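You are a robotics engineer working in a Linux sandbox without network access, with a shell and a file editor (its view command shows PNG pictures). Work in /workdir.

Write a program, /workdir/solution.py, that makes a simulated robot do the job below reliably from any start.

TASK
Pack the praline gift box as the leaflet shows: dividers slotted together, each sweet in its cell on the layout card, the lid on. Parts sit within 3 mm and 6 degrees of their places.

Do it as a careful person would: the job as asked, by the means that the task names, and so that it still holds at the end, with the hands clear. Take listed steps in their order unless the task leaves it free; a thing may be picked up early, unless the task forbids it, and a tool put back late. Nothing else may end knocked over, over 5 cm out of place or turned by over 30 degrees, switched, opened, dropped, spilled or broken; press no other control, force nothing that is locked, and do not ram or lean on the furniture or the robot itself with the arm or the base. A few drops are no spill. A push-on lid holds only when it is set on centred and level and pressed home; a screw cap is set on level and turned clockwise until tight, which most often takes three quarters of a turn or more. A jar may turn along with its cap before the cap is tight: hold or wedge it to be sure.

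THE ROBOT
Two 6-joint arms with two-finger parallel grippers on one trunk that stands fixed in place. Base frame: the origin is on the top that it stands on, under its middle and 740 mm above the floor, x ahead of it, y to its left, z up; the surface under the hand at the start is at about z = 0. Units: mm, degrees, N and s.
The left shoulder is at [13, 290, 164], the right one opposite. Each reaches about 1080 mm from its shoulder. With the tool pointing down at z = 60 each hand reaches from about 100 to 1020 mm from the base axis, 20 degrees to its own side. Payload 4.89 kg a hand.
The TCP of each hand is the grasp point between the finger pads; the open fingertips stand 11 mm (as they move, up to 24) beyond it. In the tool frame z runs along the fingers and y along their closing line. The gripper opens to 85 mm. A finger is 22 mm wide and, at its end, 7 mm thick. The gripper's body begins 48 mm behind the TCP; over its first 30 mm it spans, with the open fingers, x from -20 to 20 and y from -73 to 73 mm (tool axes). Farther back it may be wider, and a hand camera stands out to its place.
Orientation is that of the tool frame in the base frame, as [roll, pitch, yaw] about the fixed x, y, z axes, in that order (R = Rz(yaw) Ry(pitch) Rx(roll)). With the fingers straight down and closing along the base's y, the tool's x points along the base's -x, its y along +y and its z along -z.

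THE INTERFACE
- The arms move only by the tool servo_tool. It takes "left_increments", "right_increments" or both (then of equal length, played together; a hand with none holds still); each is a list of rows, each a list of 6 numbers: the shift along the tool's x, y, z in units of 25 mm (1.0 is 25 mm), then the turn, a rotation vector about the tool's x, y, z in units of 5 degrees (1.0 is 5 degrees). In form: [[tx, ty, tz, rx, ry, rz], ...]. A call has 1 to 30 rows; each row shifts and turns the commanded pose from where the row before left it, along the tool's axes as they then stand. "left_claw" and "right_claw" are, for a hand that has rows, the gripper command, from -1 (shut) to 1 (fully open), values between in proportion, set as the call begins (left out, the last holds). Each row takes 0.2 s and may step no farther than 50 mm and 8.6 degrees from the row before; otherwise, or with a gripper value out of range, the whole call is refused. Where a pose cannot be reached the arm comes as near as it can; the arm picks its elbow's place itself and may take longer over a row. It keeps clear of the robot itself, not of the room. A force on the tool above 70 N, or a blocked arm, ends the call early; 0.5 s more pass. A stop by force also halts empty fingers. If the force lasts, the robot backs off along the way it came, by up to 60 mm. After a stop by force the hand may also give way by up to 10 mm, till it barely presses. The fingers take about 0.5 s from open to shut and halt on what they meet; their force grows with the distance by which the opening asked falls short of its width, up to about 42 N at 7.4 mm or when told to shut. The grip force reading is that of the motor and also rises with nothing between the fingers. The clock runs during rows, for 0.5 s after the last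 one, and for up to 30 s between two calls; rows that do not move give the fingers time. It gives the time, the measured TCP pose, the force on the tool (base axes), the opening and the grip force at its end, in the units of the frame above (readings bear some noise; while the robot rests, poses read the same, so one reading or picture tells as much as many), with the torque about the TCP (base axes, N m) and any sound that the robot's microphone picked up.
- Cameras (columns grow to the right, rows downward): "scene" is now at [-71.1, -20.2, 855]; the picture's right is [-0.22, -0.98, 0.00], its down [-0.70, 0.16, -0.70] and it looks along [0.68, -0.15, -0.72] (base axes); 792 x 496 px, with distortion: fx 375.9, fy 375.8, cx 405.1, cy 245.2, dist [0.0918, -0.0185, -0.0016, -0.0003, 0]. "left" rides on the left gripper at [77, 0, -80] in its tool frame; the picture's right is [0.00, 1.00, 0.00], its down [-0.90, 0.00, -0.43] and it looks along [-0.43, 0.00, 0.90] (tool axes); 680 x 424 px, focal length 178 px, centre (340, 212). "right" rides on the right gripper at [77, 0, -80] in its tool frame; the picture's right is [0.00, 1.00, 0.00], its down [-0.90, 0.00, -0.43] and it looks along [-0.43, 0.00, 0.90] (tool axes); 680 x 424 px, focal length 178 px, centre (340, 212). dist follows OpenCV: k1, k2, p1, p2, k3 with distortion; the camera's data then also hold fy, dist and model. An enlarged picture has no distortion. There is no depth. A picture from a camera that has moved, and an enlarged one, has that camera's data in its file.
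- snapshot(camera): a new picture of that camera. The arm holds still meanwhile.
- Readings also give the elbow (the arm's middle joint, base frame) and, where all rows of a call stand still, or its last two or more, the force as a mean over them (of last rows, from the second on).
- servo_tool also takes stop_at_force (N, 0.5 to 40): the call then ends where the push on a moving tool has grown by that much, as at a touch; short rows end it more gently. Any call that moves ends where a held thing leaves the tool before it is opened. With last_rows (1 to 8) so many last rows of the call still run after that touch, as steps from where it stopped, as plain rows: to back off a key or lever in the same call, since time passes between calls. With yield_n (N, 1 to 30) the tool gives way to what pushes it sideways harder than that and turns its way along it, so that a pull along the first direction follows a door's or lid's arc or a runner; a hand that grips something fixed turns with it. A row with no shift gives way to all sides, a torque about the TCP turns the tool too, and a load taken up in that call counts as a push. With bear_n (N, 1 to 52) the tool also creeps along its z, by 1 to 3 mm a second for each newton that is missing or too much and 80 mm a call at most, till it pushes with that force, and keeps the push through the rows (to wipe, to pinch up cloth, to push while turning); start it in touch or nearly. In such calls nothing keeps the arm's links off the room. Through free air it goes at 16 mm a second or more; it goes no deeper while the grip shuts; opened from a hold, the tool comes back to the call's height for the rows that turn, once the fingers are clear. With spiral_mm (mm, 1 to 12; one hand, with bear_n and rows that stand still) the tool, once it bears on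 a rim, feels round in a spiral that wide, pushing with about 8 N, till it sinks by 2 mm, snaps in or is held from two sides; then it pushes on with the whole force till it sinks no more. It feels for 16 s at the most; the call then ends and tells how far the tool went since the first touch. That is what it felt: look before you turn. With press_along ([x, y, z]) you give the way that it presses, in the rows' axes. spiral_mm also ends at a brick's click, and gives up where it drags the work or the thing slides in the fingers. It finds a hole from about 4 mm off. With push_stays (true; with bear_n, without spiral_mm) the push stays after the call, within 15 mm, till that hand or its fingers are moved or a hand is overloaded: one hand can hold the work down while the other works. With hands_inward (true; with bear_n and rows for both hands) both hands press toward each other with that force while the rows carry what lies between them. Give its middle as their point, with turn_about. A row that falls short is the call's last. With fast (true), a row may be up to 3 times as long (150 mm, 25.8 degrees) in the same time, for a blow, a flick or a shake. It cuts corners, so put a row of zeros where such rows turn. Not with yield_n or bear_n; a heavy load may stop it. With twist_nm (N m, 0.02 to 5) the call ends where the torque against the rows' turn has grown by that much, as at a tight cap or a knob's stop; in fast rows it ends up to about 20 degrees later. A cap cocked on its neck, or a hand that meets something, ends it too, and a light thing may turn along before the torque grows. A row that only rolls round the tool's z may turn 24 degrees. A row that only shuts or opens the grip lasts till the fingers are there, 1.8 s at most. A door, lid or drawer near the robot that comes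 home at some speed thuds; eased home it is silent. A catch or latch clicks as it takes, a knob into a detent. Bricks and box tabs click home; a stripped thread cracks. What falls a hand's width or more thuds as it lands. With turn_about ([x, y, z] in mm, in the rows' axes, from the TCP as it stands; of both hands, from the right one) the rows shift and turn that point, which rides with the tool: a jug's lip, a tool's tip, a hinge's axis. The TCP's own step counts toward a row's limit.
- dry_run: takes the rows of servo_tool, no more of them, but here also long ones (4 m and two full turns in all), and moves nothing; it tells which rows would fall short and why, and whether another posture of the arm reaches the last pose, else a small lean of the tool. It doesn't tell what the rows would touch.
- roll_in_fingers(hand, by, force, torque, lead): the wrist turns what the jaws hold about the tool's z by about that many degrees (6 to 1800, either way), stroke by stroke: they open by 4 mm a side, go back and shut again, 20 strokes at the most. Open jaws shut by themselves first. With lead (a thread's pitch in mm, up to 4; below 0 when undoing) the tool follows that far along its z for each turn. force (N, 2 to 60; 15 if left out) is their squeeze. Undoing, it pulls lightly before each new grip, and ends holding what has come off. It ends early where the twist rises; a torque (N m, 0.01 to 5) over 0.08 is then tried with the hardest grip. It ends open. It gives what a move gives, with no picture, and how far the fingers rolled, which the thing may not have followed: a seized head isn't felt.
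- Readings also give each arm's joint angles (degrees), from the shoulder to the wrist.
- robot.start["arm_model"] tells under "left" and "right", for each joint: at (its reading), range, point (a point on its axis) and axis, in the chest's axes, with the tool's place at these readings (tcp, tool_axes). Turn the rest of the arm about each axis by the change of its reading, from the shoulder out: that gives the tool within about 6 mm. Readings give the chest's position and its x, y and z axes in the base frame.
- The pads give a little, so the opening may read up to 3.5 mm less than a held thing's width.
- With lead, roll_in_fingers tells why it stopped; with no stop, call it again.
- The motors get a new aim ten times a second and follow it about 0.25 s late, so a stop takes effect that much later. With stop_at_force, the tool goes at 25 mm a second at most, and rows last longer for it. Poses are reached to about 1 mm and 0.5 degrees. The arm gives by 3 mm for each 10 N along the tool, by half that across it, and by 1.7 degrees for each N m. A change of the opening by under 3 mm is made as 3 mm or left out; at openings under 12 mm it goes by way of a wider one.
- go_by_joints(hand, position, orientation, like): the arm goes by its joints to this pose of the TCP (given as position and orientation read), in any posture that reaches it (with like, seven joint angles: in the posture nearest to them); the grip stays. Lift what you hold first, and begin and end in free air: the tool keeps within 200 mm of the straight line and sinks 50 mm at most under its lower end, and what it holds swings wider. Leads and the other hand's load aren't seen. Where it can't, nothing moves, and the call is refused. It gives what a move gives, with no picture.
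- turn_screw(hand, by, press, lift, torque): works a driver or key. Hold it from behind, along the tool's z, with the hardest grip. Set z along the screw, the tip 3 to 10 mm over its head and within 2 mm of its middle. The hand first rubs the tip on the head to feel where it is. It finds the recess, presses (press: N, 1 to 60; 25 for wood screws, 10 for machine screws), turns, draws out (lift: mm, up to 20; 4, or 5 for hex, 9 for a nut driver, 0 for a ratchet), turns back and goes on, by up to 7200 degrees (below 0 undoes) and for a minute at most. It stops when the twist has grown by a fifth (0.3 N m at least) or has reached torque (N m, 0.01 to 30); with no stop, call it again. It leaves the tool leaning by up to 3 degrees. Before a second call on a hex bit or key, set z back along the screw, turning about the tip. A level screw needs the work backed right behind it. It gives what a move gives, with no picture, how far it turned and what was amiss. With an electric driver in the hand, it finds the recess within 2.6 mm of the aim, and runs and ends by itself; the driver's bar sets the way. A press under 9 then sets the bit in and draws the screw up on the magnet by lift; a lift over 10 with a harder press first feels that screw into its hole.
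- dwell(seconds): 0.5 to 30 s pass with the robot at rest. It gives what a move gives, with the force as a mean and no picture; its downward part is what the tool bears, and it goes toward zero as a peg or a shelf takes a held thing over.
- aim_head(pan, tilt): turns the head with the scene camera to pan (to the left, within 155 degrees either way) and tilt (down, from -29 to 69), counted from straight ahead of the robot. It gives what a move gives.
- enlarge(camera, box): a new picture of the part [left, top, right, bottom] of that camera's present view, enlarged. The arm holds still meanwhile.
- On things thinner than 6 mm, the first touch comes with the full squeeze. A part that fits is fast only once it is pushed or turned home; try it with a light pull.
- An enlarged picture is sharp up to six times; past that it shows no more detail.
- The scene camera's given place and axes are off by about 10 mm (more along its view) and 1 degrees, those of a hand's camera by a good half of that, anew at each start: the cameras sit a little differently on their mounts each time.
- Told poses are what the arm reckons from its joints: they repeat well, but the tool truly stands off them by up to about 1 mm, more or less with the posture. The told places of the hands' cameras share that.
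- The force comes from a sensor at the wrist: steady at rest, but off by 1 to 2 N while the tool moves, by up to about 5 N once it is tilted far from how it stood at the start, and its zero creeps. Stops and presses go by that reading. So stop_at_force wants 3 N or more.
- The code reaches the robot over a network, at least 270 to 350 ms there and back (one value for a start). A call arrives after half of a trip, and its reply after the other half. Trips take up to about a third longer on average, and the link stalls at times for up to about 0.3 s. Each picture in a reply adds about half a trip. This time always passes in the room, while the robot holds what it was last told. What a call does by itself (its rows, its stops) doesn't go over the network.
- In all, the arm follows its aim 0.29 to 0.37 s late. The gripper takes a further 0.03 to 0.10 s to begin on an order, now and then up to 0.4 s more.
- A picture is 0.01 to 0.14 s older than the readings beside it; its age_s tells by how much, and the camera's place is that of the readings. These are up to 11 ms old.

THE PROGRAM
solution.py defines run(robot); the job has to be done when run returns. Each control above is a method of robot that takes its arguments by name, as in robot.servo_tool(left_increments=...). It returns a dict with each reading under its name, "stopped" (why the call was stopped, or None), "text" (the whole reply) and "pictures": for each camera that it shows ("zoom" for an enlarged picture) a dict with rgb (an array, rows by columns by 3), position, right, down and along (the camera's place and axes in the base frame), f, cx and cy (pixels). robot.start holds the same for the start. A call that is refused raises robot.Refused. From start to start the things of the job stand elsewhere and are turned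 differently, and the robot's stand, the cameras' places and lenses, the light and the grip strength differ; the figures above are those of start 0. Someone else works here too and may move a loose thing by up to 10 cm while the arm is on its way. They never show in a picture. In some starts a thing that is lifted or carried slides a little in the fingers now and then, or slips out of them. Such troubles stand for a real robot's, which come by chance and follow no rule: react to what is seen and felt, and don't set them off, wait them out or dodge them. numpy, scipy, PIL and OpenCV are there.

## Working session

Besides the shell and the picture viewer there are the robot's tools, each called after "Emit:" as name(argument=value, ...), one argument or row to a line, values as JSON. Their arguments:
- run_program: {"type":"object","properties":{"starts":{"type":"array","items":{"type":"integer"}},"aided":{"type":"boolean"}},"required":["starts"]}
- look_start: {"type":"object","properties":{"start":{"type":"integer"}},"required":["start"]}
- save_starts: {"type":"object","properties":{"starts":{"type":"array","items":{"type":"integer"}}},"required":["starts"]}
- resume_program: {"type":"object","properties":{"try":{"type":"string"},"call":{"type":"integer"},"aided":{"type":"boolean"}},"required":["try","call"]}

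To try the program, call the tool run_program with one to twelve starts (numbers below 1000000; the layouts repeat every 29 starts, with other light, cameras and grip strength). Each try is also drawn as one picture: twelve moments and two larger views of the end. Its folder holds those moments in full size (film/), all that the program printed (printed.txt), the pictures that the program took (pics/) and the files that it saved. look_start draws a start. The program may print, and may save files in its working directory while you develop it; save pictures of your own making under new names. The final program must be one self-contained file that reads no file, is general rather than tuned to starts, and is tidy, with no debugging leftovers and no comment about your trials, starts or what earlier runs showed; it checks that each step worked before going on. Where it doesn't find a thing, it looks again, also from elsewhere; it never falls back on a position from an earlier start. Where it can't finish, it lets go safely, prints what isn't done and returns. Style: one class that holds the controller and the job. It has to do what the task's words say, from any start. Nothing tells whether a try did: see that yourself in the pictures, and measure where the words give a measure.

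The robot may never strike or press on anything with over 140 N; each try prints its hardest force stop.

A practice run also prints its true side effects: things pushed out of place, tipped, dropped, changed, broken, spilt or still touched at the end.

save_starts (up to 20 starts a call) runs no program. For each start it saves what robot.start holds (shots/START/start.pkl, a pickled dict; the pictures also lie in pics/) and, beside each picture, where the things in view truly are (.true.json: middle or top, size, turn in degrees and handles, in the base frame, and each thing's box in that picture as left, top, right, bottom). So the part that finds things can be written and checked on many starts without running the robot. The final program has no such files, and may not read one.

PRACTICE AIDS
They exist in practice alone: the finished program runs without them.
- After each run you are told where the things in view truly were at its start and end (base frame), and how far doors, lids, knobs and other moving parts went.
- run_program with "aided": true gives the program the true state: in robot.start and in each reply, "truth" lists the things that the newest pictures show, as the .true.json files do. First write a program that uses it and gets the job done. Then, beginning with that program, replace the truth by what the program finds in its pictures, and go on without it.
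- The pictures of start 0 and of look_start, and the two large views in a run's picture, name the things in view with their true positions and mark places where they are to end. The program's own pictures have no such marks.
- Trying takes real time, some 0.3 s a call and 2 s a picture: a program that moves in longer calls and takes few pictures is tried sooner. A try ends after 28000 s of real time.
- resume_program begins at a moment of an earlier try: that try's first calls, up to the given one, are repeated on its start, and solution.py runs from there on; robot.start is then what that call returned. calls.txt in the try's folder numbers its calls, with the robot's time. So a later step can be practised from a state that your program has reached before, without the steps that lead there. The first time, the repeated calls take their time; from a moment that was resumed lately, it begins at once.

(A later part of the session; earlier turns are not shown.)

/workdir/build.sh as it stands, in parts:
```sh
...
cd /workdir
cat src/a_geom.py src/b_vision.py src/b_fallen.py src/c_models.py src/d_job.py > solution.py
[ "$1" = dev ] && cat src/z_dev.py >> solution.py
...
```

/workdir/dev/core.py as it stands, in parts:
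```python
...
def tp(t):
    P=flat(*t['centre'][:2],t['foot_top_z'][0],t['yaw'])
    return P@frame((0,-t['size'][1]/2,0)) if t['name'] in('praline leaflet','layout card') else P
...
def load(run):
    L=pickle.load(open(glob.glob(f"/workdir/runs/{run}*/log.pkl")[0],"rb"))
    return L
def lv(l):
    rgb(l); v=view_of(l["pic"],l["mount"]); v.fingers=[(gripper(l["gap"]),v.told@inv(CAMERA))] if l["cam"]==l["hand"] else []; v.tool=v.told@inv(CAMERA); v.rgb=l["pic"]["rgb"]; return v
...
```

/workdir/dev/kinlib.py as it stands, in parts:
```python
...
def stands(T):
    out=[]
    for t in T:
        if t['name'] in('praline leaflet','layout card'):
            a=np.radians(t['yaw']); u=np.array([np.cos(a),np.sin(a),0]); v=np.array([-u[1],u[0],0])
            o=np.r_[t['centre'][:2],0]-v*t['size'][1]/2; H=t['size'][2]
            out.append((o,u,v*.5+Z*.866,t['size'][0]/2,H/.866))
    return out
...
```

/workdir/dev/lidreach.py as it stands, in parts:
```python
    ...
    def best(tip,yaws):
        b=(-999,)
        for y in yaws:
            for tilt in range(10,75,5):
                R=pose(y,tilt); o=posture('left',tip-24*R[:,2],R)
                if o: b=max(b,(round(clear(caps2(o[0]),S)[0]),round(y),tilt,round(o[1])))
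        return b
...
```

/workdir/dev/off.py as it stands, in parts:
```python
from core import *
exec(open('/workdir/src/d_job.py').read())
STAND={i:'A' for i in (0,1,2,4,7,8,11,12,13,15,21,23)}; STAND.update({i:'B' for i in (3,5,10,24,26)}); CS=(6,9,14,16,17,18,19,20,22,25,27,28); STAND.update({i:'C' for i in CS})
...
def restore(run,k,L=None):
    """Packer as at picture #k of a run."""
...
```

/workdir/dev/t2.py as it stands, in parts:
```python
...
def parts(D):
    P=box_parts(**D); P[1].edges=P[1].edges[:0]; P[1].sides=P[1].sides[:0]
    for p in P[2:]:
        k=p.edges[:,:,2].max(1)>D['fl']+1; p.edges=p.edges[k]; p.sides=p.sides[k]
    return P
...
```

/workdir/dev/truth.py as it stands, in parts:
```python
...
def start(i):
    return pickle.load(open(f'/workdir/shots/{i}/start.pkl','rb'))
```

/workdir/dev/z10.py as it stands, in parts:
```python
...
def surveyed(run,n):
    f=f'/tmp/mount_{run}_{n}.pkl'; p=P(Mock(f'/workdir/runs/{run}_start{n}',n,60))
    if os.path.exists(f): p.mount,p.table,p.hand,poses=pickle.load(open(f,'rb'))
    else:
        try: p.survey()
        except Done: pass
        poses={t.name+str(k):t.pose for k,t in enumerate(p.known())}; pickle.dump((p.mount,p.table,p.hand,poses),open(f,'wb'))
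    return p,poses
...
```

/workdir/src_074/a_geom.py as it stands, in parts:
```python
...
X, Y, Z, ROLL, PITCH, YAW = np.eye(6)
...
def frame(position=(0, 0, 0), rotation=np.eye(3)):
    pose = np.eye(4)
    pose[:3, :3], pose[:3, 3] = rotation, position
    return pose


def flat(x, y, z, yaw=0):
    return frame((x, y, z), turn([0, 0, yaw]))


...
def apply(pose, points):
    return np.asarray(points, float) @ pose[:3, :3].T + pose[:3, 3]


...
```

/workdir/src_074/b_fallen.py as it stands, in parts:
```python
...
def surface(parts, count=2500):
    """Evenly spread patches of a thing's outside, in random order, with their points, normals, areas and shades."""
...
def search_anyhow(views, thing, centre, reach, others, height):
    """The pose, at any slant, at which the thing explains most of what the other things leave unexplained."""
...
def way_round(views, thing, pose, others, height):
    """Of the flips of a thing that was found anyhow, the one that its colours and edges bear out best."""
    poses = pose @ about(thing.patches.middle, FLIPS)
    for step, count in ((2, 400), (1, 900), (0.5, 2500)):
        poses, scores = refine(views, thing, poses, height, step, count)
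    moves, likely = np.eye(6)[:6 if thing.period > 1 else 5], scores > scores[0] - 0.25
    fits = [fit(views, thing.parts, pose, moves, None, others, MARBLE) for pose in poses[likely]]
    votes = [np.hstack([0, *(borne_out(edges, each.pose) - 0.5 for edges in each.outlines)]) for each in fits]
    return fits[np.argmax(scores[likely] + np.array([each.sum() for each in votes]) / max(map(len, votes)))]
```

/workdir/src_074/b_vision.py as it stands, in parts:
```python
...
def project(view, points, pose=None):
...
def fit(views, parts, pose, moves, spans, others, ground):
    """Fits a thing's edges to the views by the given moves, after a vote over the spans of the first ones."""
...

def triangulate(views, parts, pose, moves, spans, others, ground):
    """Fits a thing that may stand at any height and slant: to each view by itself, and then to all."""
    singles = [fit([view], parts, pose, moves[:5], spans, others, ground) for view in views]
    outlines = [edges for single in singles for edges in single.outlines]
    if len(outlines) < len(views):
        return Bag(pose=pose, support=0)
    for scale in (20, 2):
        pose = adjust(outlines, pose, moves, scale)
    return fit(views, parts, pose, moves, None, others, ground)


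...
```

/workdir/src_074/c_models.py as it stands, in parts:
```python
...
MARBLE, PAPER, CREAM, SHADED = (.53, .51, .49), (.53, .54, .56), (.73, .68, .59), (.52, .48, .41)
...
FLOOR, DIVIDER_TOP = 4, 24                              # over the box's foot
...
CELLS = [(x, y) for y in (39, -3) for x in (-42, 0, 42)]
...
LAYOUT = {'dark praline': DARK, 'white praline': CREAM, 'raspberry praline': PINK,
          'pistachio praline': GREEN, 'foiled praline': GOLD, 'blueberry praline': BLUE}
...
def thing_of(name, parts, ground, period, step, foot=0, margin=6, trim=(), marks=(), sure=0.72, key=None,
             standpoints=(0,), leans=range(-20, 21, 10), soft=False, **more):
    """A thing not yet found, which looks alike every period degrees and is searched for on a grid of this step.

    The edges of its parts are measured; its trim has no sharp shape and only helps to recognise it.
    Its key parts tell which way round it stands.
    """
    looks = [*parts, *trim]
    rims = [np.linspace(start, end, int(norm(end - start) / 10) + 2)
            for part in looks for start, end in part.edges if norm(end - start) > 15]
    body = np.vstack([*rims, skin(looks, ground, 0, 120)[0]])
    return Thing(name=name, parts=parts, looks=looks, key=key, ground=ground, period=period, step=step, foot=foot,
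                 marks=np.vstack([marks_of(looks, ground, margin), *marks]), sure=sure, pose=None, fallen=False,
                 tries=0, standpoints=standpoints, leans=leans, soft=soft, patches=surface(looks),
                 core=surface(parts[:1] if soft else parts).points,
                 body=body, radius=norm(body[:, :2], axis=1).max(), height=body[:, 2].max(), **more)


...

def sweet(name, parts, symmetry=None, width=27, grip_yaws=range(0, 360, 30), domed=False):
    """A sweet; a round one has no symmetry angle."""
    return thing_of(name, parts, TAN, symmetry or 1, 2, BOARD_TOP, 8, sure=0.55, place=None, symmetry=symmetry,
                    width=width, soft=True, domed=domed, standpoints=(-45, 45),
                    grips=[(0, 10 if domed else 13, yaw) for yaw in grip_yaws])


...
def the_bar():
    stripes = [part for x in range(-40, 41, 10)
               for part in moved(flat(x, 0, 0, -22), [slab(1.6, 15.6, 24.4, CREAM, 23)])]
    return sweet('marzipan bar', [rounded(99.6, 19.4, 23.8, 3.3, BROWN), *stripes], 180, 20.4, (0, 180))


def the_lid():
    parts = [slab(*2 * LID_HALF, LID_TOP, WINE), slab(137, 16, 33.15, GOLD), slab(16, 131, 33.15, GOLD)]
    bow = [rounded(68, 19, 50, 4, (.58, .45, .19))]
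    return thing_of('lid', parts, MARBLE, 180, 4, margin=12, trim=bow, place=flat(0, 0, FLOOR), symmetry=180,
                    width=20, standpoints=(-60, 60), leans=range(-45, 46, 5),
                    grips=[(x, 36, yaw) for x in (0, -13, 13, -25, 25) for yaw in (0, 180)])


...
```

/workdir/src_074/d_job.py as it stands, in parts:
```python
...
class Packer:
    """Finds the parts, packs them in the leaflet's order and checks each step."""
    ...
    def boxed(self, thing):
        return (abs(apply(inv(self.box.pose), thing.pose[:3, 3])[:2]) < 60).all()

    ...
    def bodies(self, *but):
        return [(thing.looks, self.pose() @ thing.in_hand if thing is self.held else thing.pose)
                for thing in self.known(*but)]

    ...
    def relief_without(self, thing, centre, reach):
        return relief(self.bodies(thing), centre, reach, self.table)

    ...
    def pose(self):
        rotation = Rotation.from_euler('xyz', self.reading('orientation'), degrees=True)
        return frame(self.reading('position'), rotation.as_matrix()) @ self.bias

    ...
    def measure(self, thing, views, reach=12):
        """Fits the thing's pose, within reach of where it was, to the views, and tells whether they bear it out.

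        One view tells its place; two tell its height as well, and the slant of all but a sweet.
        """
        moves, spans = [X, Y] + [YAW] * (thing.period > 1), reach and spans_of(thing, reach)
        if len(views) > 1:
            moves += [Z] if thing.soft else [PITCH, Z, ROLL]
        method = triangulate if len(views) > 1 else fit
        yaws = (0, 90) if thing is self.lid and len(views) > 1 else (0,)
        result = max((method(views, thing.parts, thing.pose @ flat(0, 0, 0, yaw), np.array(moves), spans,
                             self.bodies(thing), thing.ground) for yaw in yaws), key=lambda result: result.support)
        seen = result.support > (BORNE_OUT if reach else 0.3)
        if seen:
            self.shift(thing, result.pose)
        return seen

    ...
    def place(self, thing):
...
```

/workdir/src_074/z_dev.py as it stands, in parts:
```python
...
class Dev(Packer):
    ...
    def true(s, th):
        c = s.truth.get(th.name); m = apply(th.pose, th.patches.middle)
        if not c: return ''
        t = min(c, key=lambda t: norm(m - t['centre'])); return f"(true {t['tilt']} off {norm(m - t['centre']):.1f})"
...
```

View /workdir/dev/a.png

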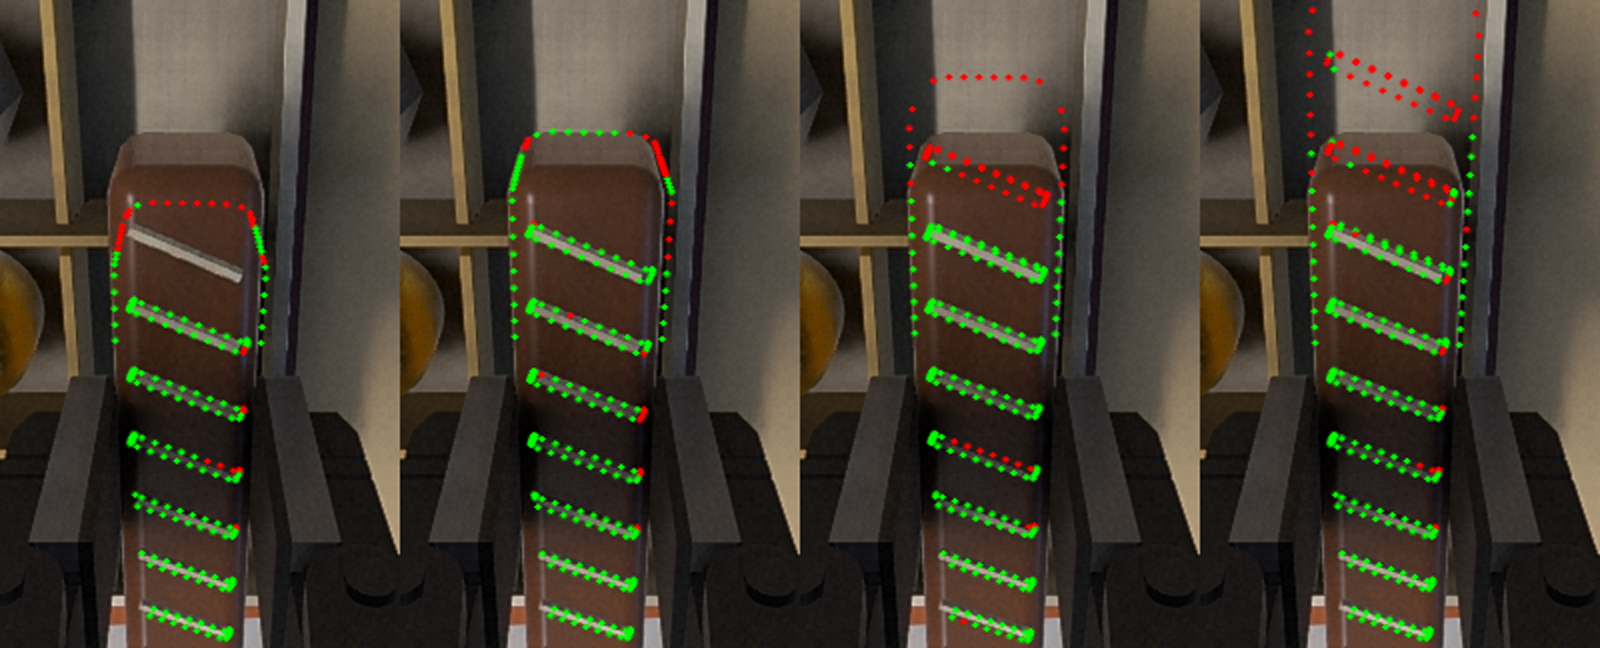

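```bash
cd /workdir/dev; cat > z13.py <<'E'
from off import *
part=int(sys.argv[1]); out=[]
runs=[d.split('/')[-2] for d in sorted(glob.glob('/workdir/runs/0[5-7]*/log.pkl'))]
runs=[r for r in runs if int(r[:3]) in (52,53,54,69,71,72,73) and r!='052_start111']
for run in runs[part::2]:
    L=load(run); k=0
    while k<len(L)-1:
        l=L[k]
        grp=None
        if l['tag']=='inspect' and L[k+1]['tag']=='inspect' and (l['cur']=='marzipan bar' or 'ready_for_lid' in l['stack']): grp=[k,k+1]
        if l['tag']=='align' and l['cur']=='marzipan bar' and L[k-1]['tag']!='align': grp=[k]
        if not grp: k+=1; continue
        T=[t for j in grp for t in (L[j]['truth'] or []) if t['name']=='marzipan bar']; k+=len(grp)
        if not T or T[0]['tilt']>3: continue
        try: p,_,_=restore(run,grp[0]+1,L)
        except Exception as e: print(run,e); continue
        bar=p.bar; vs=[lv(L[j]) for j in grp]; true=tp(T[0]); p.held=None
        S=[];Bd=[]
        for dx in (-20,-10,0,10,20):
            if len(vs)>1: f=triangulate(vs,bar.parts,true@frame((dx,0,0)),np.array([X,Y,YAW,Z]),(3,3,3),p.bodies(bar),bar.ground)
            else: f=fit(vs,bar.parts,true@frame((dx,0,0)),np.array([X,Y]),(3,3),p.bodies(bar),bar.ground)
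            b=fit(vs,bar.parts[:1],f.pose,np.array([X,Y]),None,p.bodies(bar),bar.ground); S.append(f.support); Bd.append(b.support)
        S,Bd=np.array(S),np.array(Bd); m=lambda a:a[2]-np.delete(a,2).max()
        print(run,grp[0],'held' if len(vs)==1 else 'box ' if p.boxed(bar) else 'free',S,Bd,'margins %.2f %.2f'%(m(S),m(Bd)),flush=True)
E
export OMP_NUM_THREADS=1 OPENBLAS_NUM_THREADS=1; time (timeout 500 python3 z13.py 0 > o1.txt & timeout 500 python3 z13.py 1 > o2.txt; wait); cat o1.txt o2.txt | python3 -c "
import sys,numpy as np
R=[l for l in sys.stdin if 'margins' in l]
for kind in ('free','box ','held'):
    r=[l for l in R if kind in l]; M=np.array([l.split()[-2:] for l in r],float)
    print(kind,len(r),'full',np.percentile(M[:,0],[0,5,50]),'body',np.percentile(M[:,1],[0,5,50]),'sum',np.percentile(M.sum(1),[0,5,50]))
    for k in np.argsort(M[:,0])[:3]: print('   ',r[k].strip())
"; cat mkres.py; cat res.py | cut -c1-200 | head -30
```

```text
free 55 full [0.12 0.13 0.14] body [0.33  0.404 0.55 ] sum [0.47  0.534 0.69 ]
    069_start204 123 free [0.62 0.71 0.83 0.7  0.61] [0.2  0.13 0.71 0.16 0.11] margins 0.12 0.50
    073_start224 107 free [0.63 0.72 0.84 0.72 0.62] [0.09 0.07 0.64 0.07 0.09] margins 0.12 0.55
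    053_start134 112 free [0.63 0.74 0.87 0.73 0.63] [0.06 0.13 0.76 0.1  0.3 ] margins 0.13 0.46
box  163 full [0.03 0.07 0.1 ] body [-0.17  0.01  0.25] sum [-0.08   0.101  0.37 ]
    053_start116 142 box  [0.6  0.64 0.74 0.71 0.65] [0.16 0.29 0.54 0.11 0.14] margins 0.03 0.25
    052_start72 151 box  [0.55 0.62 0.68 0.59 0.53] [0.05 0.14 0.41 0.16 0.08] margins 0.06 0.25
    053_start133 111 box  [0.5  0.55 0.61 0.51 0.44] [0.1  0.39 0.52 0.39 0.08] margins 0.06 0.14
held 55 full [-0.16  -0.073  0.02 ] body [-0.4    0.042  0.26 ] sum [-0.33   0.024  0.3  ]
    052_start72 119 held [0.71 0.61 0.55 0.46 0.39] [0.14 0.06 0.69 0.   0.45] margins -0.16 0.24
    054_start141 117 held [0.74 0.68 0.66 0.54 0.46] [0.22 0.08 0.84 0.   0.44] margins -0.08 0.39
    069_start209 152 held [0.73 0.68 0.65 0.53 0.51] [0.22 0.16 0.74 0.   0.51] margins -0.08 0.23
"""mkres.py RUN PIC  -> dev/res.py (append to a dev build), prints the call to resume at"""
import sys
from off import *
run,k=sys.argv[1],int(sys.argv[2]); p,v,L=restore(run,k)
pool=[p.mat,p.box,p.rack,p.leaflet,p.card,*p.to_pack,p.board]
order=[p.dividers[0].name]
cur=L[k-1]['cur']; seq=[*p.dividers,*[[q for q in p.pralines if q.name==n][0] for n in LAYOUT],p.bar,p.lid]
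packed=[pool.index(t) for t in seq[:-1] if p.boxed(t) and t is not p.held and norm(offset(p.goal(t),t.pose)[:3])<3]
held=None
if L[k-1]['held'] is not None:
    held=[t for t in seq if t.name==cur and pool.index(t) not in packed][0]; held=pool.index(held)
S=dict(hand=p.hand,mount=p.mount.tolist(),table=float(p.table),poses=[t.pose.tolist() for t in pool],packed=packed,held=held,in_hand=None if held is None else L[k-1]['held'].tolist())
open('/workdir/dev/res.py','w').write('\nS='+repr(S)+'''
class Dev(Dev):
    def survey(s):
        pool=[s.mat,s.box,s.rack,s.leaflet,s.card,*s.to_pack,s.board]
        for t,P in zip(pool,S['poses']): t.pose=np.array(P)
        s.mount,s.table=np.array(S['mount']),S['table']; s.packed=[pool[i] for i in S['packed']]; s.skip=list(s.packed)
        s.pralines=[[q for q in s.pralines if q.name==n][0] for n in LAYOUT]
        for t,c in zip(s.pralines,CELLS): t.place=flat(*c,FLOOR)
        s.to_pack=[*s.dividers,*s.pralines,s.bar,s.lid]
        s.state=s.robot.dwell(seconds=0.5); s.hand=S['hand']; s.robot.start=dict(s.state,pictures=s.robot.r.snapshot(camera=s.hand)['pictures'])
        idle='left' if s.hand=='right' else 'right'; s.use(idle); s.idle_arm=upper_arm(idle,s.pose()); s.use(S['hand'])
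        s.look(s.points([s.box]))
        if S['held'] is not None:
            t=s.held=pool[S['held']]; t.in_hand=np.array(S['in_hand']); t.home=t.pose; s.cur=t.name
            try: s.place(t)
            except Trouble as e: print(e); s.let_go()
''')
print('resume call',L[k-1]['n'],'packed',len(packed),'held',held)

S={'hand': 'left', 'mount': [[0.9999619569527197, -0.004753809587444552, -0.00731340834999271, 3.040378136305301], [0.004809557217497947, 0.9999593701690493, 0.0076240521043433465, -3.084745437459943]
class Dev(Dev):
    def survey(s):
        pool=[s.mat,s.box,s.rack,s.leaflet,s.card,*s.to_pack,s.board]
        for t,P in zip(pool,S['poses']): t.pose=np.array(P)
        s.mount,s.table=np.array(S['mount']),S['table']; s.packed=[pool[i] for i in S['packed']]; s.skip=list(s.packed)
        s.pralines=[[q for q in s.pralines if q.name==n][0] for n in LAYOUT]
        for t,c in zip(s.pralines,CELLS): t.place=flat(*c,FLOOR)
        s.to_pack=[*s.dividers,*s.pralines,s.bar,s.lid]
        s.state=s.robot.dwell(seconds=0.5); s.hand=S['hand']; s.robot.start=dict(s.state,pictures=s.robot.r.snapshot(camera=s.hand)['pictures'])
        idle='left' if s.hand=='right' else 'right'; s.use(idle); s.idle_arm=upper_arm(idle,s.pose()); s.use(S['hand'])
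        s.look(s.points([s.box]))
        if S['held'] is not None:
            t=s.held=pool[S['held']]; t.in_hand=np.array(S['in_hand']); t.home=t.pose; s.cur=t.name
            try: s.place(t)
            except Trouble as e: print(e); s.let_go()
real	4m34.636s
user	8m51.965s
sys	0m2.326s
```

```bash
cd /workdir; python3 - <<'E'
def sub(f,a,b):
    s=open(f).read(); assert s.count(a)==1,(f,a,s.count(a)); open(f,'w').write(s.replace(a,b))
M,J,F='src/c_models.py','src/d_job.py','src/b_fallen.py'
sub(M,'''             standpoints=(0,), leans=range(-20, 21, 10), soft=False, **more):''','''             standpoints=(0,), leans=range(-20, 21, 10), soft=False, twins=(), **more):''')
sub(M,'''    Its key parts tell which way round it stands.
''','''    Its key parts tell which way round it stands. Its twins are the shifts and turns that leave most edges in place.
''')
sub(M,'''                 core=surface(parts[:1] if soft else parts).points,
''','''                 core=surface(parts[:1] if soft else parts).points, twins=[np.eye(4), *twins],
''')
sub(M,'''grip_yaws=range(0, 360, 30), domed=False):''','''grip_yaws=range(0, 360, 30), domed=False, twins=()):''')
sub(M,'''width=width, soft=True, domed=domed, standpoints=(-45, 45),
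''','''width=width, soft=True, domed=domed, standpoints=(-45, 45), twins=twins,
''')
sub(M,'''*stripes], 180, 20.4, (0, 180))
''','''*stripes], 180, 20.4, (0, 180),
                 twins=[frame((x, 0, 0)) for x in (-20, -10, 10, 20)])
''')
sub(M,'''width=20, standpoints=(-60, 60), leans=range(-45, 46, 5),
''','''width=20, standpoints=(-60, 60), leans=range(-45, 46, 5), twins=[flat(0, 0, 0, 90)],
''')
sub(J,'''        One view tells its place; two tell its height as well, and the slant of all but a sweet.
''','''        One view tells its place; two also tell its height, the slant of all but a sweet, and it from its twins.
''')
sub(J,'''        method = triangulate if len(views) > 1 else fit
        yaws = (0, 90) if thing is self.lid and len(views) > 1 else (0,)
        result = max((method(views, thing.parts, thing.pose @ flat(0, 0, 0, yaw), np.array(moves), spans,
                             self.bodies(thing), thing.ground) for yaw in yaws), key=lambda result: result.support)
''','''        method, twins = (triangulate, thing.twins) if len(views) > 1 else (fit, thing.twins[:1])
        result = best_borne_out(method(views, thing.parts, thing.pose @ twin, np.array(moves), spans,
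                                       self.bodies(thing), thing.ground) for twin in twins)
''')
sub('src/b_vision.py','''def triangulate(''','''def best_borne_out(fits):
    return max(fits, key=lambda each: each.support)


def triangulate(''')
sub(F,'''    return fits[np.argmax(scores[likely] + np.array([each.sum() for each in votes]) / max(map(len, votes)))]
''','''    best = fits[np.argmax(scores[likely] + np.array([each.sum() for each in votes]) / max(map(len, votes)))]
    twins = [fit(views, thing.parts, best.pose @ twin, moves, None, others, MARBLE) for twin in thing.twins[1:]]
    return best_borne_out([best, *twins])
''')
sub(F,'"""Of the flips of a thing that was found anyhow,','"""Of the flips and twins of a thing that was found anyhow,')
E
cd dev; cat > z14.py <<'E'
from off import *
part=int(sys.argv[1]); C=[]
for run,k in (('052_start56',130),('052_start72',114),('053_start126',113),('069_start200',112),('069_start207',142),('069_start208',126),('069_start209',147)): C.append((run,list(range(k,k+4)),None))
for d in sorted(glob.glob('/workdir/runs/047*')):
    run=d.split('/')[-1]; L=load(run); g={}
    for i,l in enumerate(L):
        if l['tag']=='close' and l['cur']=='marzipan bar': g.setdefault(l['idx'],[]).append(i)
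    C+=[(run,ks,L[ks[-1]]['true']) for ks in g.values() if len(ks)==4]
for run,ks,t in C[part::2]:
    L=load(run); p,_,_=restore(run,ks[0]+1,L); p.held=None; bar=p.bar; vs=[lv(L[k]) for k in ks]
    t=t or [q for k in ks for q in L[k]['truth'] or [] if q['name']==bar.name][0]
    c=np.r_[t['centre'][:2],p.table+10]; others=p.bodies(bar); H=p.relief_without(bar,c,400); bar.pose=flat(0,0,0)
    f=search_anyhow(vs,bar,c,12,others,H); e=lambda P:round(float(norm(apply(P,bar.patches.middle)[:2]-c[:2])),1)
    print(run,'tilt',t['tilt'],'search',e(f.pose),[(e(r.pose),round(float(r.support),2)) for r in (way_round(vs,bar,f.pose@frame((dx,0,0)),others,H) for dx in (0,-10,10))],flush=True)
E
export OMP_NUM_THREADS=1 OPENBLAS_NUM_THREADS=1; time (timeout 550 python3 z14.py 0 > o1.txt & timeout 550 python3 z14.py 1 > o2.txt; wait); cat o1.txt o2.txt
```

```text
052_start56 tilt 0 search 2.4 [(1.0, 0.91), (1.0, 0.92), (1.0, 0.91)]
053_start126 tilt 0 search 3.9 [(1.3, 0.85), (1.3, 0.85), (1.3, 0.85)]
069_start207 tilt 1 search 0.9 [(0.6, 0.89), (0.6, 0.88), (0.6, 0.88)]
069_start209 tilt 0 search 1.3 [(0.6, 0.91), (0.6, 0.92), (0.6, 0.91)]
047_start60 tilt 0 search 0.5 [(0.1, 0.92), (0.1, 0.92), (0.1, 0.91)]
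047_start64 tilt 0 search 1.3 [(1.2, 0.92), (1.2, 0.92), (1.2, 0.92)]
052_start72 tilt 0 search 1.8 [(1.5, 0.95), (1.5, 0.95), (1.5, 0.95)]
069_start200 tilt 0 search 0.9 [(0.2, 0.94), (0.2, 0.94), (0.2, 0.94)]
069_start208 tilt 0 search 0.8 [(0.5, 0.85), (0.5, 0.85), (0.5, 0.85)]
047_start30 tilt 0 search 1.7 [(0.7, 0.91), (0.6, 0.91), (0.6, 0.92)]
047_start61 tilt 11 search 0.9 [(0.7, 0.88), (0.7, 0.88), (0.7, 0.88)]
047_start75 tilt 0 search 0.7 [(1.1, 0.94), (1.1, 0.94), (1.1, 0.94)]
real	1m34.913s
user	3m4.778s
sys	0m2.154s
```

```bash
cd /workdir/dev; grep -c . ../runs/074_start248/calls.txt; awk '$4=="enlarge"{printf "%s ",$1}' ../runs/074_start248/calls.txt | tr ' ' '\n' | tail -26 | tr '\n' ' '; echo; ls ../runs/074_start248/pics | grep png | tail -26 | cut -c1-3 | tr '\n' ' '
cat > z15.py <<'E'
from z10 import *
p,poses=surveyed('074',248)
order=[p.mat,p.board,p.rack,p.box,p.leaflet,p.card,*p.to_pack]
for t in order:
    k=[k for k in poses if k.rstrip('0123456789')==t.name][0]; t.pose=poses.pop(k)
for t,c in zip([[q for q in p.pralines if q.name==n][0] for n in LAYOUT],CELLS): t.place=flat(*c,FLOOR)
for t in p.to_pack[:-1]: t.pose=p.box.pose@t.place
q=Packer(Bag(start=start(248%29))); pool=[p.mat,p.box,p.rack,p.leaflet,p.card,*p.dividers,*[[t for t in p.pralines if t.name==u.name][0] for u in q.pralines],p.bar,p.lid,p.board]
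S=dict(hand=p.hand,mount=p.mount.tolist(),table=float(p.table),poses=[t.pose.tolist() for t in pool],packed=list(range(5,15)),held=None,in_hand=None)
s=open('res.py').read(); open('res248.py','w').write('\nS='+repr(S)+s[s.index('\nclass Dev'):])
E
python3 z15.py; cd ..; ./build.sh dev dev/res248.py; sed -n '/def take_from_cell/,/def free_spots/p' src/d_job.py
```

```text
400
319 322 327 329 331 333 335 341 343 348 350 352 354 357 363 365 367 373 375 377 379 381 389 391 397 399 
360 363 368 371 373 375 377 383 385 391 393 395 397 400 407 409 411 418 420 422 424 426 434 437 443 445 2100 solution.py
    def take_from_cell(self, thing):
        """Centres a praline in its cell by a pinch over the dividers, and then takes it as deep as the fingers fit."""
        local = inv(self.box.pose) @ thing.pose
        middle = apply(local, thing.patches.middle)
        cell = min(CELLS, key=lambda cell: norm(middle[:2] - cell))
        if thing not in self.pralines or abs(middle[:2] - cell).max() > 10 or middle[2] > DIVIDER_TOP:
            return None
        plans = []
        for yaw in range(0, 360, 90):
            tool = hold(*cell, DIVIDER_TOP + 0.7, yaw)
            worth = abs((middle[:2] - cell) @ tool[:2, 1]) - 30 * abs(local[:3, 2] @ tool[:3, 1])
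            plans.append(Bag(tool=self.box.pose @ tool, worth=worth))
        plan = self.best_plan(plans, self.obstacles())
        if plan:
            self.reach_for(thing, inv(thing.pose) @ plan.tool, 44)
            astray = (plan.tool[:3, 3] - apply(thing.pose, thing.patches.middle)) @ plan.tool[:3, 1]
            thing.pose = frame(astray * plan.tool[:3, 1]) @ thing.pose
            in_hand = inv(self.pose()) @ thing.pose
            self.squeeze(thing, pinched_width(thing, in_hand, thing.width))
            if not self.holding(thing):
                self.grip(CELL_GAP)
                self.lower(5, 1, 3)
                in_hand = inv(self.pose()) @ thing.pose
                self.squeeze(thing, min(pinched_width(thing, in_hand, thing.width), CELL_GAP))
            self.lift(thing, in_hand)
        return plan

    def way_out(self, thing, height):
        """The shift that brings a thing onto the most even ground without its running into anything."""
        points, best = apply(thing.pose, thing.core[:300]), Bag(cost=np.inf)
        points[:, 2] = np.maximum(points[:, 2], height(points)) + 2.5
        for heading in yaw_of(self.box.pose) + np.arange(0, 360, 30):
            shifts = np.array([frame(turn([0, 0, heading]) @ [far, 0, 0]) for far in range(6, 46, 3)])
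            blocked = np.maximum.accumulate((sunk(points, shifts, height) > 0).mean(1) > 0.01)
            ground = sunk(widened(points * [1, 1, 0], 14), shifts, height)
            uneven = (abs(ground - np.median(ground, axis=1)[:, None]) > 1.5).mean(1)
            lengthwise = abs(unit(shifts[0, :3, 3]) @ thing.pose[:3, 0]) * (thing.radius > 20)
            costs = uneven + blocked + 0.1 * (lengthwise + self.random.random()) + 0.001 * np.arange(len(shifts))
            if costs.min() < best.cost:
                best = Bag(cost=costs.min(), shift=shifts[costs.argmin(), :3, 3])
        return best.shift

    def rake(self, thing):
        """Draws a thing that the fingers can't get round towards the open; it follows their shut tips half way."""
        middle, points = apply(thing.pose, thing.patches.middle), apply(thing.pose, thing.core[:300])
        height, plans = self.relief_without(thing, middle, 150), []
        shift = self.way_out(thing, height)
        for spot, yaw in product(points[:100], yaw_of(thing.pose) + np.arange(0, 360, 90)):
            under = norm(points[:, :2] - spot[:2], axis=1) < 6
            tool, strokes = hold(*spot[:2], points[under, 2].max(), yaw), np.linspace(0, min(2, 36 / norm(shift)), 7)
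            clear = sunk(fingers(0), np.array([frame(k * shift) @ tool for k in strokes]), height).max(1) < 0
            stroke = strokes[np.cumprod(clear).sum() - 1] * shift
            if clear[:3].all():
                worth = norm(stroke) - norm((spot + stroke / 4 - middle)[:2]) - 0.01 * abs(offset(self.aim, tool)[5])
                plans.append(Bag(tool=tool, stroke=stroke, worth=worth))
        plan = self.best_plan(plans, self.obstacles())
        if not plan:
            raise Trouble(f'could not get at the {thing.name}')
        self.travel(raised(plan.tool, 12), 0)
        self.look(self.points([thing]))
        self.drag(plan.tool, frame(plan.stroke) @ plan.tool, 6 if thing.soft else 9)
        thing.pose = frame(plan.stroke / 2) @ thing.pose

    def set_up(self, thing):
        """Brings a thing that lies anyhow or is hemmed in one step nearer to standing upright in the open."""
        thing.fallen = True
        if not thing.soft and abs(thing.pose[2, 1]) > 0.7:
            plan = self.take_by_edges(thing)
        elif plan := self.plan_rescue(thing):
            self.reach_for(thing, inv(thing.pose) @ plan.tool, plan.opening)
            self.squeeze(thing, pinched_width(thing, plan.in_hand, plan.width))
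            self.lift(thing, plan.in_hand)
        else:
            plan = self.take_from_cell(thing)
        if plan:
            self.let_go()
        else:
            self.rake(thing)

    def free_spots(self, thing, standing, margin):
```

Emit:
resume_program(
  try="074_start248",
  call=348,
  aided=true,
)

```text
start 248: the program ran to its end; ended at 1000 s after 148 calls; force stops 0; side effects: none; picture: runs/075_start248/film.png
truly, at the start (base frame, mm): gift box middle [753.0, 374.0, 11.0], turned 131.0 degrees; long divider middle [879.0, 221.0, 15.0], turned 135.0 degrees; short divider middle [941.0, 283.0, 15.0], turned 135.0 degrees; long divider middle [848.0, 190.0, 15.0], turned 135.0 degrees; short divider middle [910.0, 252.0, 15.0], turned 135.0 degrees; dark praline middle [538.0, 502.0, 16.0], turned 138.0 degrees; white praline middle [613.0, 523.0, 15.0], turned 126.0 degrees; raspberry praline middle [522.0, 547.0, 16.0], turned 139.0 degrees; pistachio praline middle [539.0, 594.0, 15.0], turned 132.0 degrees; foiled praline middle [581.0, 459.0, 16.0], turned 121.0 degrees; blueberry praline middle [590.0, 565.0, 15.0], turned 134.0 degrees; marzipan bar middle [634.0, 585.0, 15.0], turned 141.0 degrees; ribboned lid middle [1072.0, 183.0, 26.0], turned 118.0 degrees; layout card middle [785.0, 43.0, 89.0], turned 128.0 degrees; praline leaflet middle [459.0, 324.0, 133.0], turned 129.0 degrees
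truly, at the end (base frame, mm): gift box middle [754.0, 373.0, 11.0], turned 131.0 degrees; long divider middle [741.0, 361.0, 16.0], turned 131.0 degrees; short divider middle [758.0, 349.0, 16.0], turned -139.0 degrees; long divider middle [772.0, 389.0, 16.0], turned 131.0 degrees; short divider middle [730.0, 380.0, 16.0], turned -139.0 degrees; dark praline middle [753.0, 315.0, 19.0], turned 140.0 degrees; white praline middle [725.0, 347.0, 18.0], turned 131.0 degrees; raspberry praline middle [697.0, 379.0, 19.0], turned 139.0 degrees; pistachio praline middle [784.0, 343.0, 18.0], turned 130.0 degrees; foiled praline middle [756.0, 375.0, 19.0], turned 122.0 degrees; blueberry praline middle [728.0, 406.0, 18.0], turned 129.0 degrees; marzipan bar middle [787.0, 402.0, 18.0], turned 131.0 degrees; ribboned lid middle [755.0, 373.0, 32.0], turned 131.0 degrees; layout card middle [785.0, 43.0, 89.0], turned 128.0 degrees; praline leaflet middle [459.0, 324.0, 133.0], turned 129.0 degrees; stamp body middle [530.0, -601.0, 37.0], turned -45.0 degrees
The box is packed and its lid is on.
VERDICT 12 worst 1.1 mm (dark praline), 2 deg (blueberry praline)
calls 147 pics 46 cpu 56 wall 337 MB 238
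```

```bash
cd /workdir; sed -n 1,32p runs/075_start248/trace.txt | cut -c1-190
```

```text
[2 #1] ===== marzipan bar
[6 #3] measure box 1 True 0.82 moved [-0.6  0.3  0.  -0. ] err [ 1.3 -0.6  1.2  0.3] 
[6 #3] measure marzipan bar 2 True 0.65 moved [-9.   0.   0.9 -0.3] err [ 1.5 -0.3  2.1  0. ] slant 0.0
[6 #3] IN PLACE marzipan bar False [-9.   0.   0.9 -0.3]
[14 #7] anyhow 4 120 0.43 [791. 397.  21.]
[22 #11] anyhow 4 12 0.44 [789. 397.  21.]
[22 #11] NOTE found [ -9. -43.  17.] slant 0 (true 0 off 2.5)
[26 #13] measure box 1 True 0.90 moved [-0.1 -0.3  0.   0. ] err [ 1.2 -0.9  1.2  0.4] 
[26 #13] measure marzipan bar 2 True 0.63 moved [-0.1 -0.3 -0.1 -0.1] err [ 1.2 -0.6  1.7 -0. ] slant 0.0
[26 #13] IN PLACE marzipan bar False [-9.3  0.   0.5 -0.4]
[26 #13] NOTE rescue lean 0 open 32 w 20.4 bite 0.06 worth 0
[28 #14] measure marzipan bar 1 True 0.94 moved [0.7 0.2 0.  0.1] err [ 1.9 -0.4  1.7  0.1] 
[32 #14] lower 10.8 -> 11.7 [0.5, 0.4, 0.5]
[33 #14] gap 15.3 -> 18.9 8.9
[34 #14] NOTE rest [111. -41.  18.] slant 0 lean 0
[36 #14] lower 17.1 -> 12.4 [-0.1, 0.1, 1.1]
[46 #18] anyhow 4 120 0.46 [713. 485.  15.]
[54 #22] anyhow 4 12 0.40 [711. 486.  14.]
[54 #22] NOTE found [110. -43.  13.] slant 0 (true 0 off 2.1)
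[56 #23] measure marzipan bar 1 True 0.98 moved [-0.5 -0.4  0.   0. ] err [-0.1  0.8  1.5  0.2] 
[59 #23] lower 17.6 -> 17.1 [0.4, 0.4, 0.2]
[60 #23] gap 16.2 -> 19.2 6.7
[63 #24] measure box 1 True 0.95 moved [ 0.  -0.3  0.  -0.1] err [ 1.2 -1.1  1.2  0.3] 
[63 #24] inhand 19.2 6.7 0.70 slid [ 0.  -0.1  0.   0.   0.   0. ] err [ 1.3 -0.9  2.4  0.3]
[66 #25] measure box 1 True 0.96 moved [-0.4  0.1  0.   0. ] err [ 0.8 -1.   1.2  0.3] 
[66 #25] inhand 19.2 6.4 0.70 slid [-0.  0. -0. -0.  0. -0.] err [ 0.5 -0.2  2.4  0.3] TILT 1
[66 #25] set_down off [-0.3  0.5 29.2  0.3 -0.3 -0. ]
[67 #25] lower 21.7 -> 22.1 [0.7, 0.1, -0.7]
[73 #27] measure box 1 True 0.93 moved [0.3 0.  0.  0. ] err [ 1.1 -1.   1.2  0.4] 
[73 #27] measure marzipan bar 2 True 0.65 moved [-0.2  0.3  0.6 -0.3] err [ 0.3 -1.1  1.7  0.1] slant 0.0
[73 #27] IN PLACE marzipan bar True [-0.2  0.3  0.6 -0.3]
[73 #27] ===== lid
```

```bash
cd /workdir; sed -n '/^def the_pralines/,/^def the_bar/p' src/c_models.py; sed -n '/^def grips_of/,/^def /p' src/c_models.py; for r in 073_start222 073_start224 073_start234 073_start236 073_start237 073_start238; do sed -n '/===== blueberry/,/===== marz/p' runs/$r/trace.txt | grep -E "blueberry praline [12]|inhand|IN PLACE|gap " | cut -c1-140 | sed 's/^[^ ]* [^ ]* //'; echo; done | head -60
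```

```text
def the_pralines():
    return [sweet('raspberry praline', [lathe(DOME, PINK)], domed=True),
            sweet('pistachio praline', [lathe(DRUM, GREEN), *ring(7.7, 24.5, DARK, GREEN)]),
            sweet('blueberry praline', [lathe(DRUM, BLUE, 8), bead(CREAM)], 45, 27, np.arange(22.5, 360, 45)),
            sweet('dark praline', [lathe(DOME, DARK), *ring(8.9, 23.8, BROWN, DARK)], domed=True),
            sweet('foiled praline', [lathe(DOME, FOIL)], domed=True),
            sweet('white praline', [rounded(23, 23, 23.8, 2.7, CREAM), bead(DARK)], 90, 23, range(0, 360, 90))]


def the_bar():
def grips_of(thing):
    """The ways to hold a thing, as rows of x, height, yaw and lean, and as tool poses in its frame."""
    options = np.array([(*grip, lean) for grip in thing.grips for lean in thing.leans])
    return options, np.array([hold(x, 0, *more) for x, *more in options])


def edge_grip(thing, along=0, aside=0, yaw=0):
measure blueberry praline 2 True 0.84 moved [ 0.   0.1  0.  -0.9] err [ 1.  -0.6  0.4  0.2] slant 0.0
measure blueberry praline 1 True 0.96 moved [-0.3  0.1  0.   0.3] err [ 1.1 -0.3  0.4  0.5] 
gap 22.8 -> 25.1 8.3
inhand 25.1 8.2 0.65 slid [-0.   0.4 -0.   0.  -0.   0. ] err [ 0.6 -0.8  0.8  0.2]
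measure blueberry praline 2 True 0.84 moved [ 0.3  0.1  1.1 -1.5] err [0.5 0.4 1.4 1.8] slant 0.0
IN PLACE blueberry praline True [ 0.3  0.1  1.1 -1.5]

measure blueberry praline 2 True 0.84 moved [-0.   0.1  0.2 -0.8] err [-0.6 -0.6 -0.9  0.8] slant 0.0
measure blueberry praline 1 True 0.97 moved [ 0.3  0.1  0.  -0.7] err [-0.5 -0.9 -0.9  0.1] 
gap 22.8 -> 25.7 5.4
inhand 25.7 5.4 0.72 slid [-0.   0.1  0.  -0.   0.  -0. ] err [-0.5 -1.  -0.3  0.7]
measure blueberry praline 2 True 0.84 moved [-0.9 -0.1  0.8 -1. ] err [-0.6 -0.5 -0.2  1.9] slant 0.0
IN PLACE blueberry praline True [-0.9 -0.1  0.8 -1. ]

measure blueberry praline 2 True 0.74 moved [-0.   0.   0.   0.3] err [ 0.2 -0.4 -0.6  0.5] slant 0.0
measure blueberry praline 1 True 0.97 moved [0.4 0.2 0.  0.2] err [ 0.7 -0.5 -0.6  0.7] 
gap 22.8 -> 25.1 8.0
inhand 25.1 8.0 0.76 slid [-0.   0.1  0.  -0.  -0.  -0. ] err [ 0.8 -0.2 -1.1  0.8] TILT 1
inhand 25.1 8.2 0.78 slid [ 0.  0.  0. -0. -0.  0.] err [ 0.8 -0.5 -0.3  0.9] TILT 1
measure blueberry praline 2 True 0.86 moved [-1.   1.1  1.  -0.7] err [-0.3 -0.1  0.4  2.4] slant 0.0
IN PLACE blueberry praline True [-1.   1.1  1.  -0.7]

measure blueberry praline 2 True 0.80 moved [-0.   0.1  0.1  1. ] err [-0.6  0.1 -0.7  0.6] slant 0.0
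measure blueberry praline 1 True 0.96 moved [-0.2  0.1  0.  -0.2] err [-0.6  0.3 -0.7  0.5] 
gap 22.8 -> 25.2 7.8
inhand 25.2 7.8 0.88 slid [-0.  -0.7  0.  -0.  -0.  -0. ] err [-1.2 -0.3 -1.2 -0.1]
inhand 25.2 8.3 0.81 slid [ 0. -0. -0. -0.  0. -0.] err [-0.8 -0.6 -1.2 -0.1]
measure blueberry praline 2 True 0.87 moved [-0.9  0.6  0.8 -0.8] err [-0.7  0.2 -0.   1.1] slant 0.0
IN PLACE blueberry praline True [-0.9  0.6  0.8 -0.8]

measure blueberry praline 2 True 0.82 moved [-0.1  0.1  0.1 -0.4] err [0.8 0.3 0.6 1.1] slant 0.0
measure blueberry praline 1 True 0.94 moved [ 0.   0.   0.  -0.6] err [0.7 0.4 0.6 0.5] 
gap 22.8 -> 25.4 7.8
inhand 25.4 7.9 0.62 slid [ 0.   0.3  0.  -0.   0.  -0. ] err [ 0.  -0.2  1.1 -0. ] TILT 1
measure blueberry praline 2 True 0.80 moved [0.6 0.6 0.5 0.1] err [ 0.3 -0.1  1.  -1.7] slant 0.0
IN PLACE blueberry praline True [0.6 0.6 0.5 0.1]

measure blueberry praline 2 True 0.82 moved [ 0.  -0.1 -0.3 -1.3] err [ 0.9 -1.2  0.3  0.1] slant 0.0
measure blueberry praline 1 True 0.96 moved [ 0.2  0.1  0.  -0. ] err [ 1.  -1.4  0.3  0. ] 
gap 22.8 -> 25.7 6.8
inhand 25.7 6.6 0.86 slid [ 0.  -0.4  0.  -0.  -0.   0. ] err [ 0.5 -0.7 -0.4  0.2]
measure blueberry praline 2 True 0.80 moved [-1.2  0.7  1.1 -1.6] err [ 0.4 -0.4  1.7 -3.1] slant 0.0
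IN PLACE blueberry praline True [-1.2  0.7  1.1 -1.6]
```

```bash
cd /workdir/dev; cat > z16.py <<'E'
from off import *
rows=[]
for run in ('073_start222','073_start234','073_start236','072_start225'):
    L=load(run); row=[]
    for name in ('raspberry praline','blueberry praline'):
        ks=[k for k,l in enumerate(L) if l['cur']==name and l['tag'] in('inspect','reach_for')][:3]
        for k in ks:
            v=lv(L[k]); t=[q for q in L[k]['truth'] if q['name']==name][0]; P=tp(t)
            g=np.stack(np.meshgrid(np.linspace(-20,20,250),np.linspace(20,-20,250),10 if name[0]=='r' else 22),-1)[:,:,0]
            px=project(v,apply(P,g)).astype(np.float32); row.append(cv2.remap(v.rgb,px[...,0],px[...,1],cv2.INTER_CUBIC))
    rows.append(np.hstack(row))
cv2.imwrite('a.png',np.vstack(rows)[...,::-1])
E
python3 z16.py
```

```text
(no output)
```

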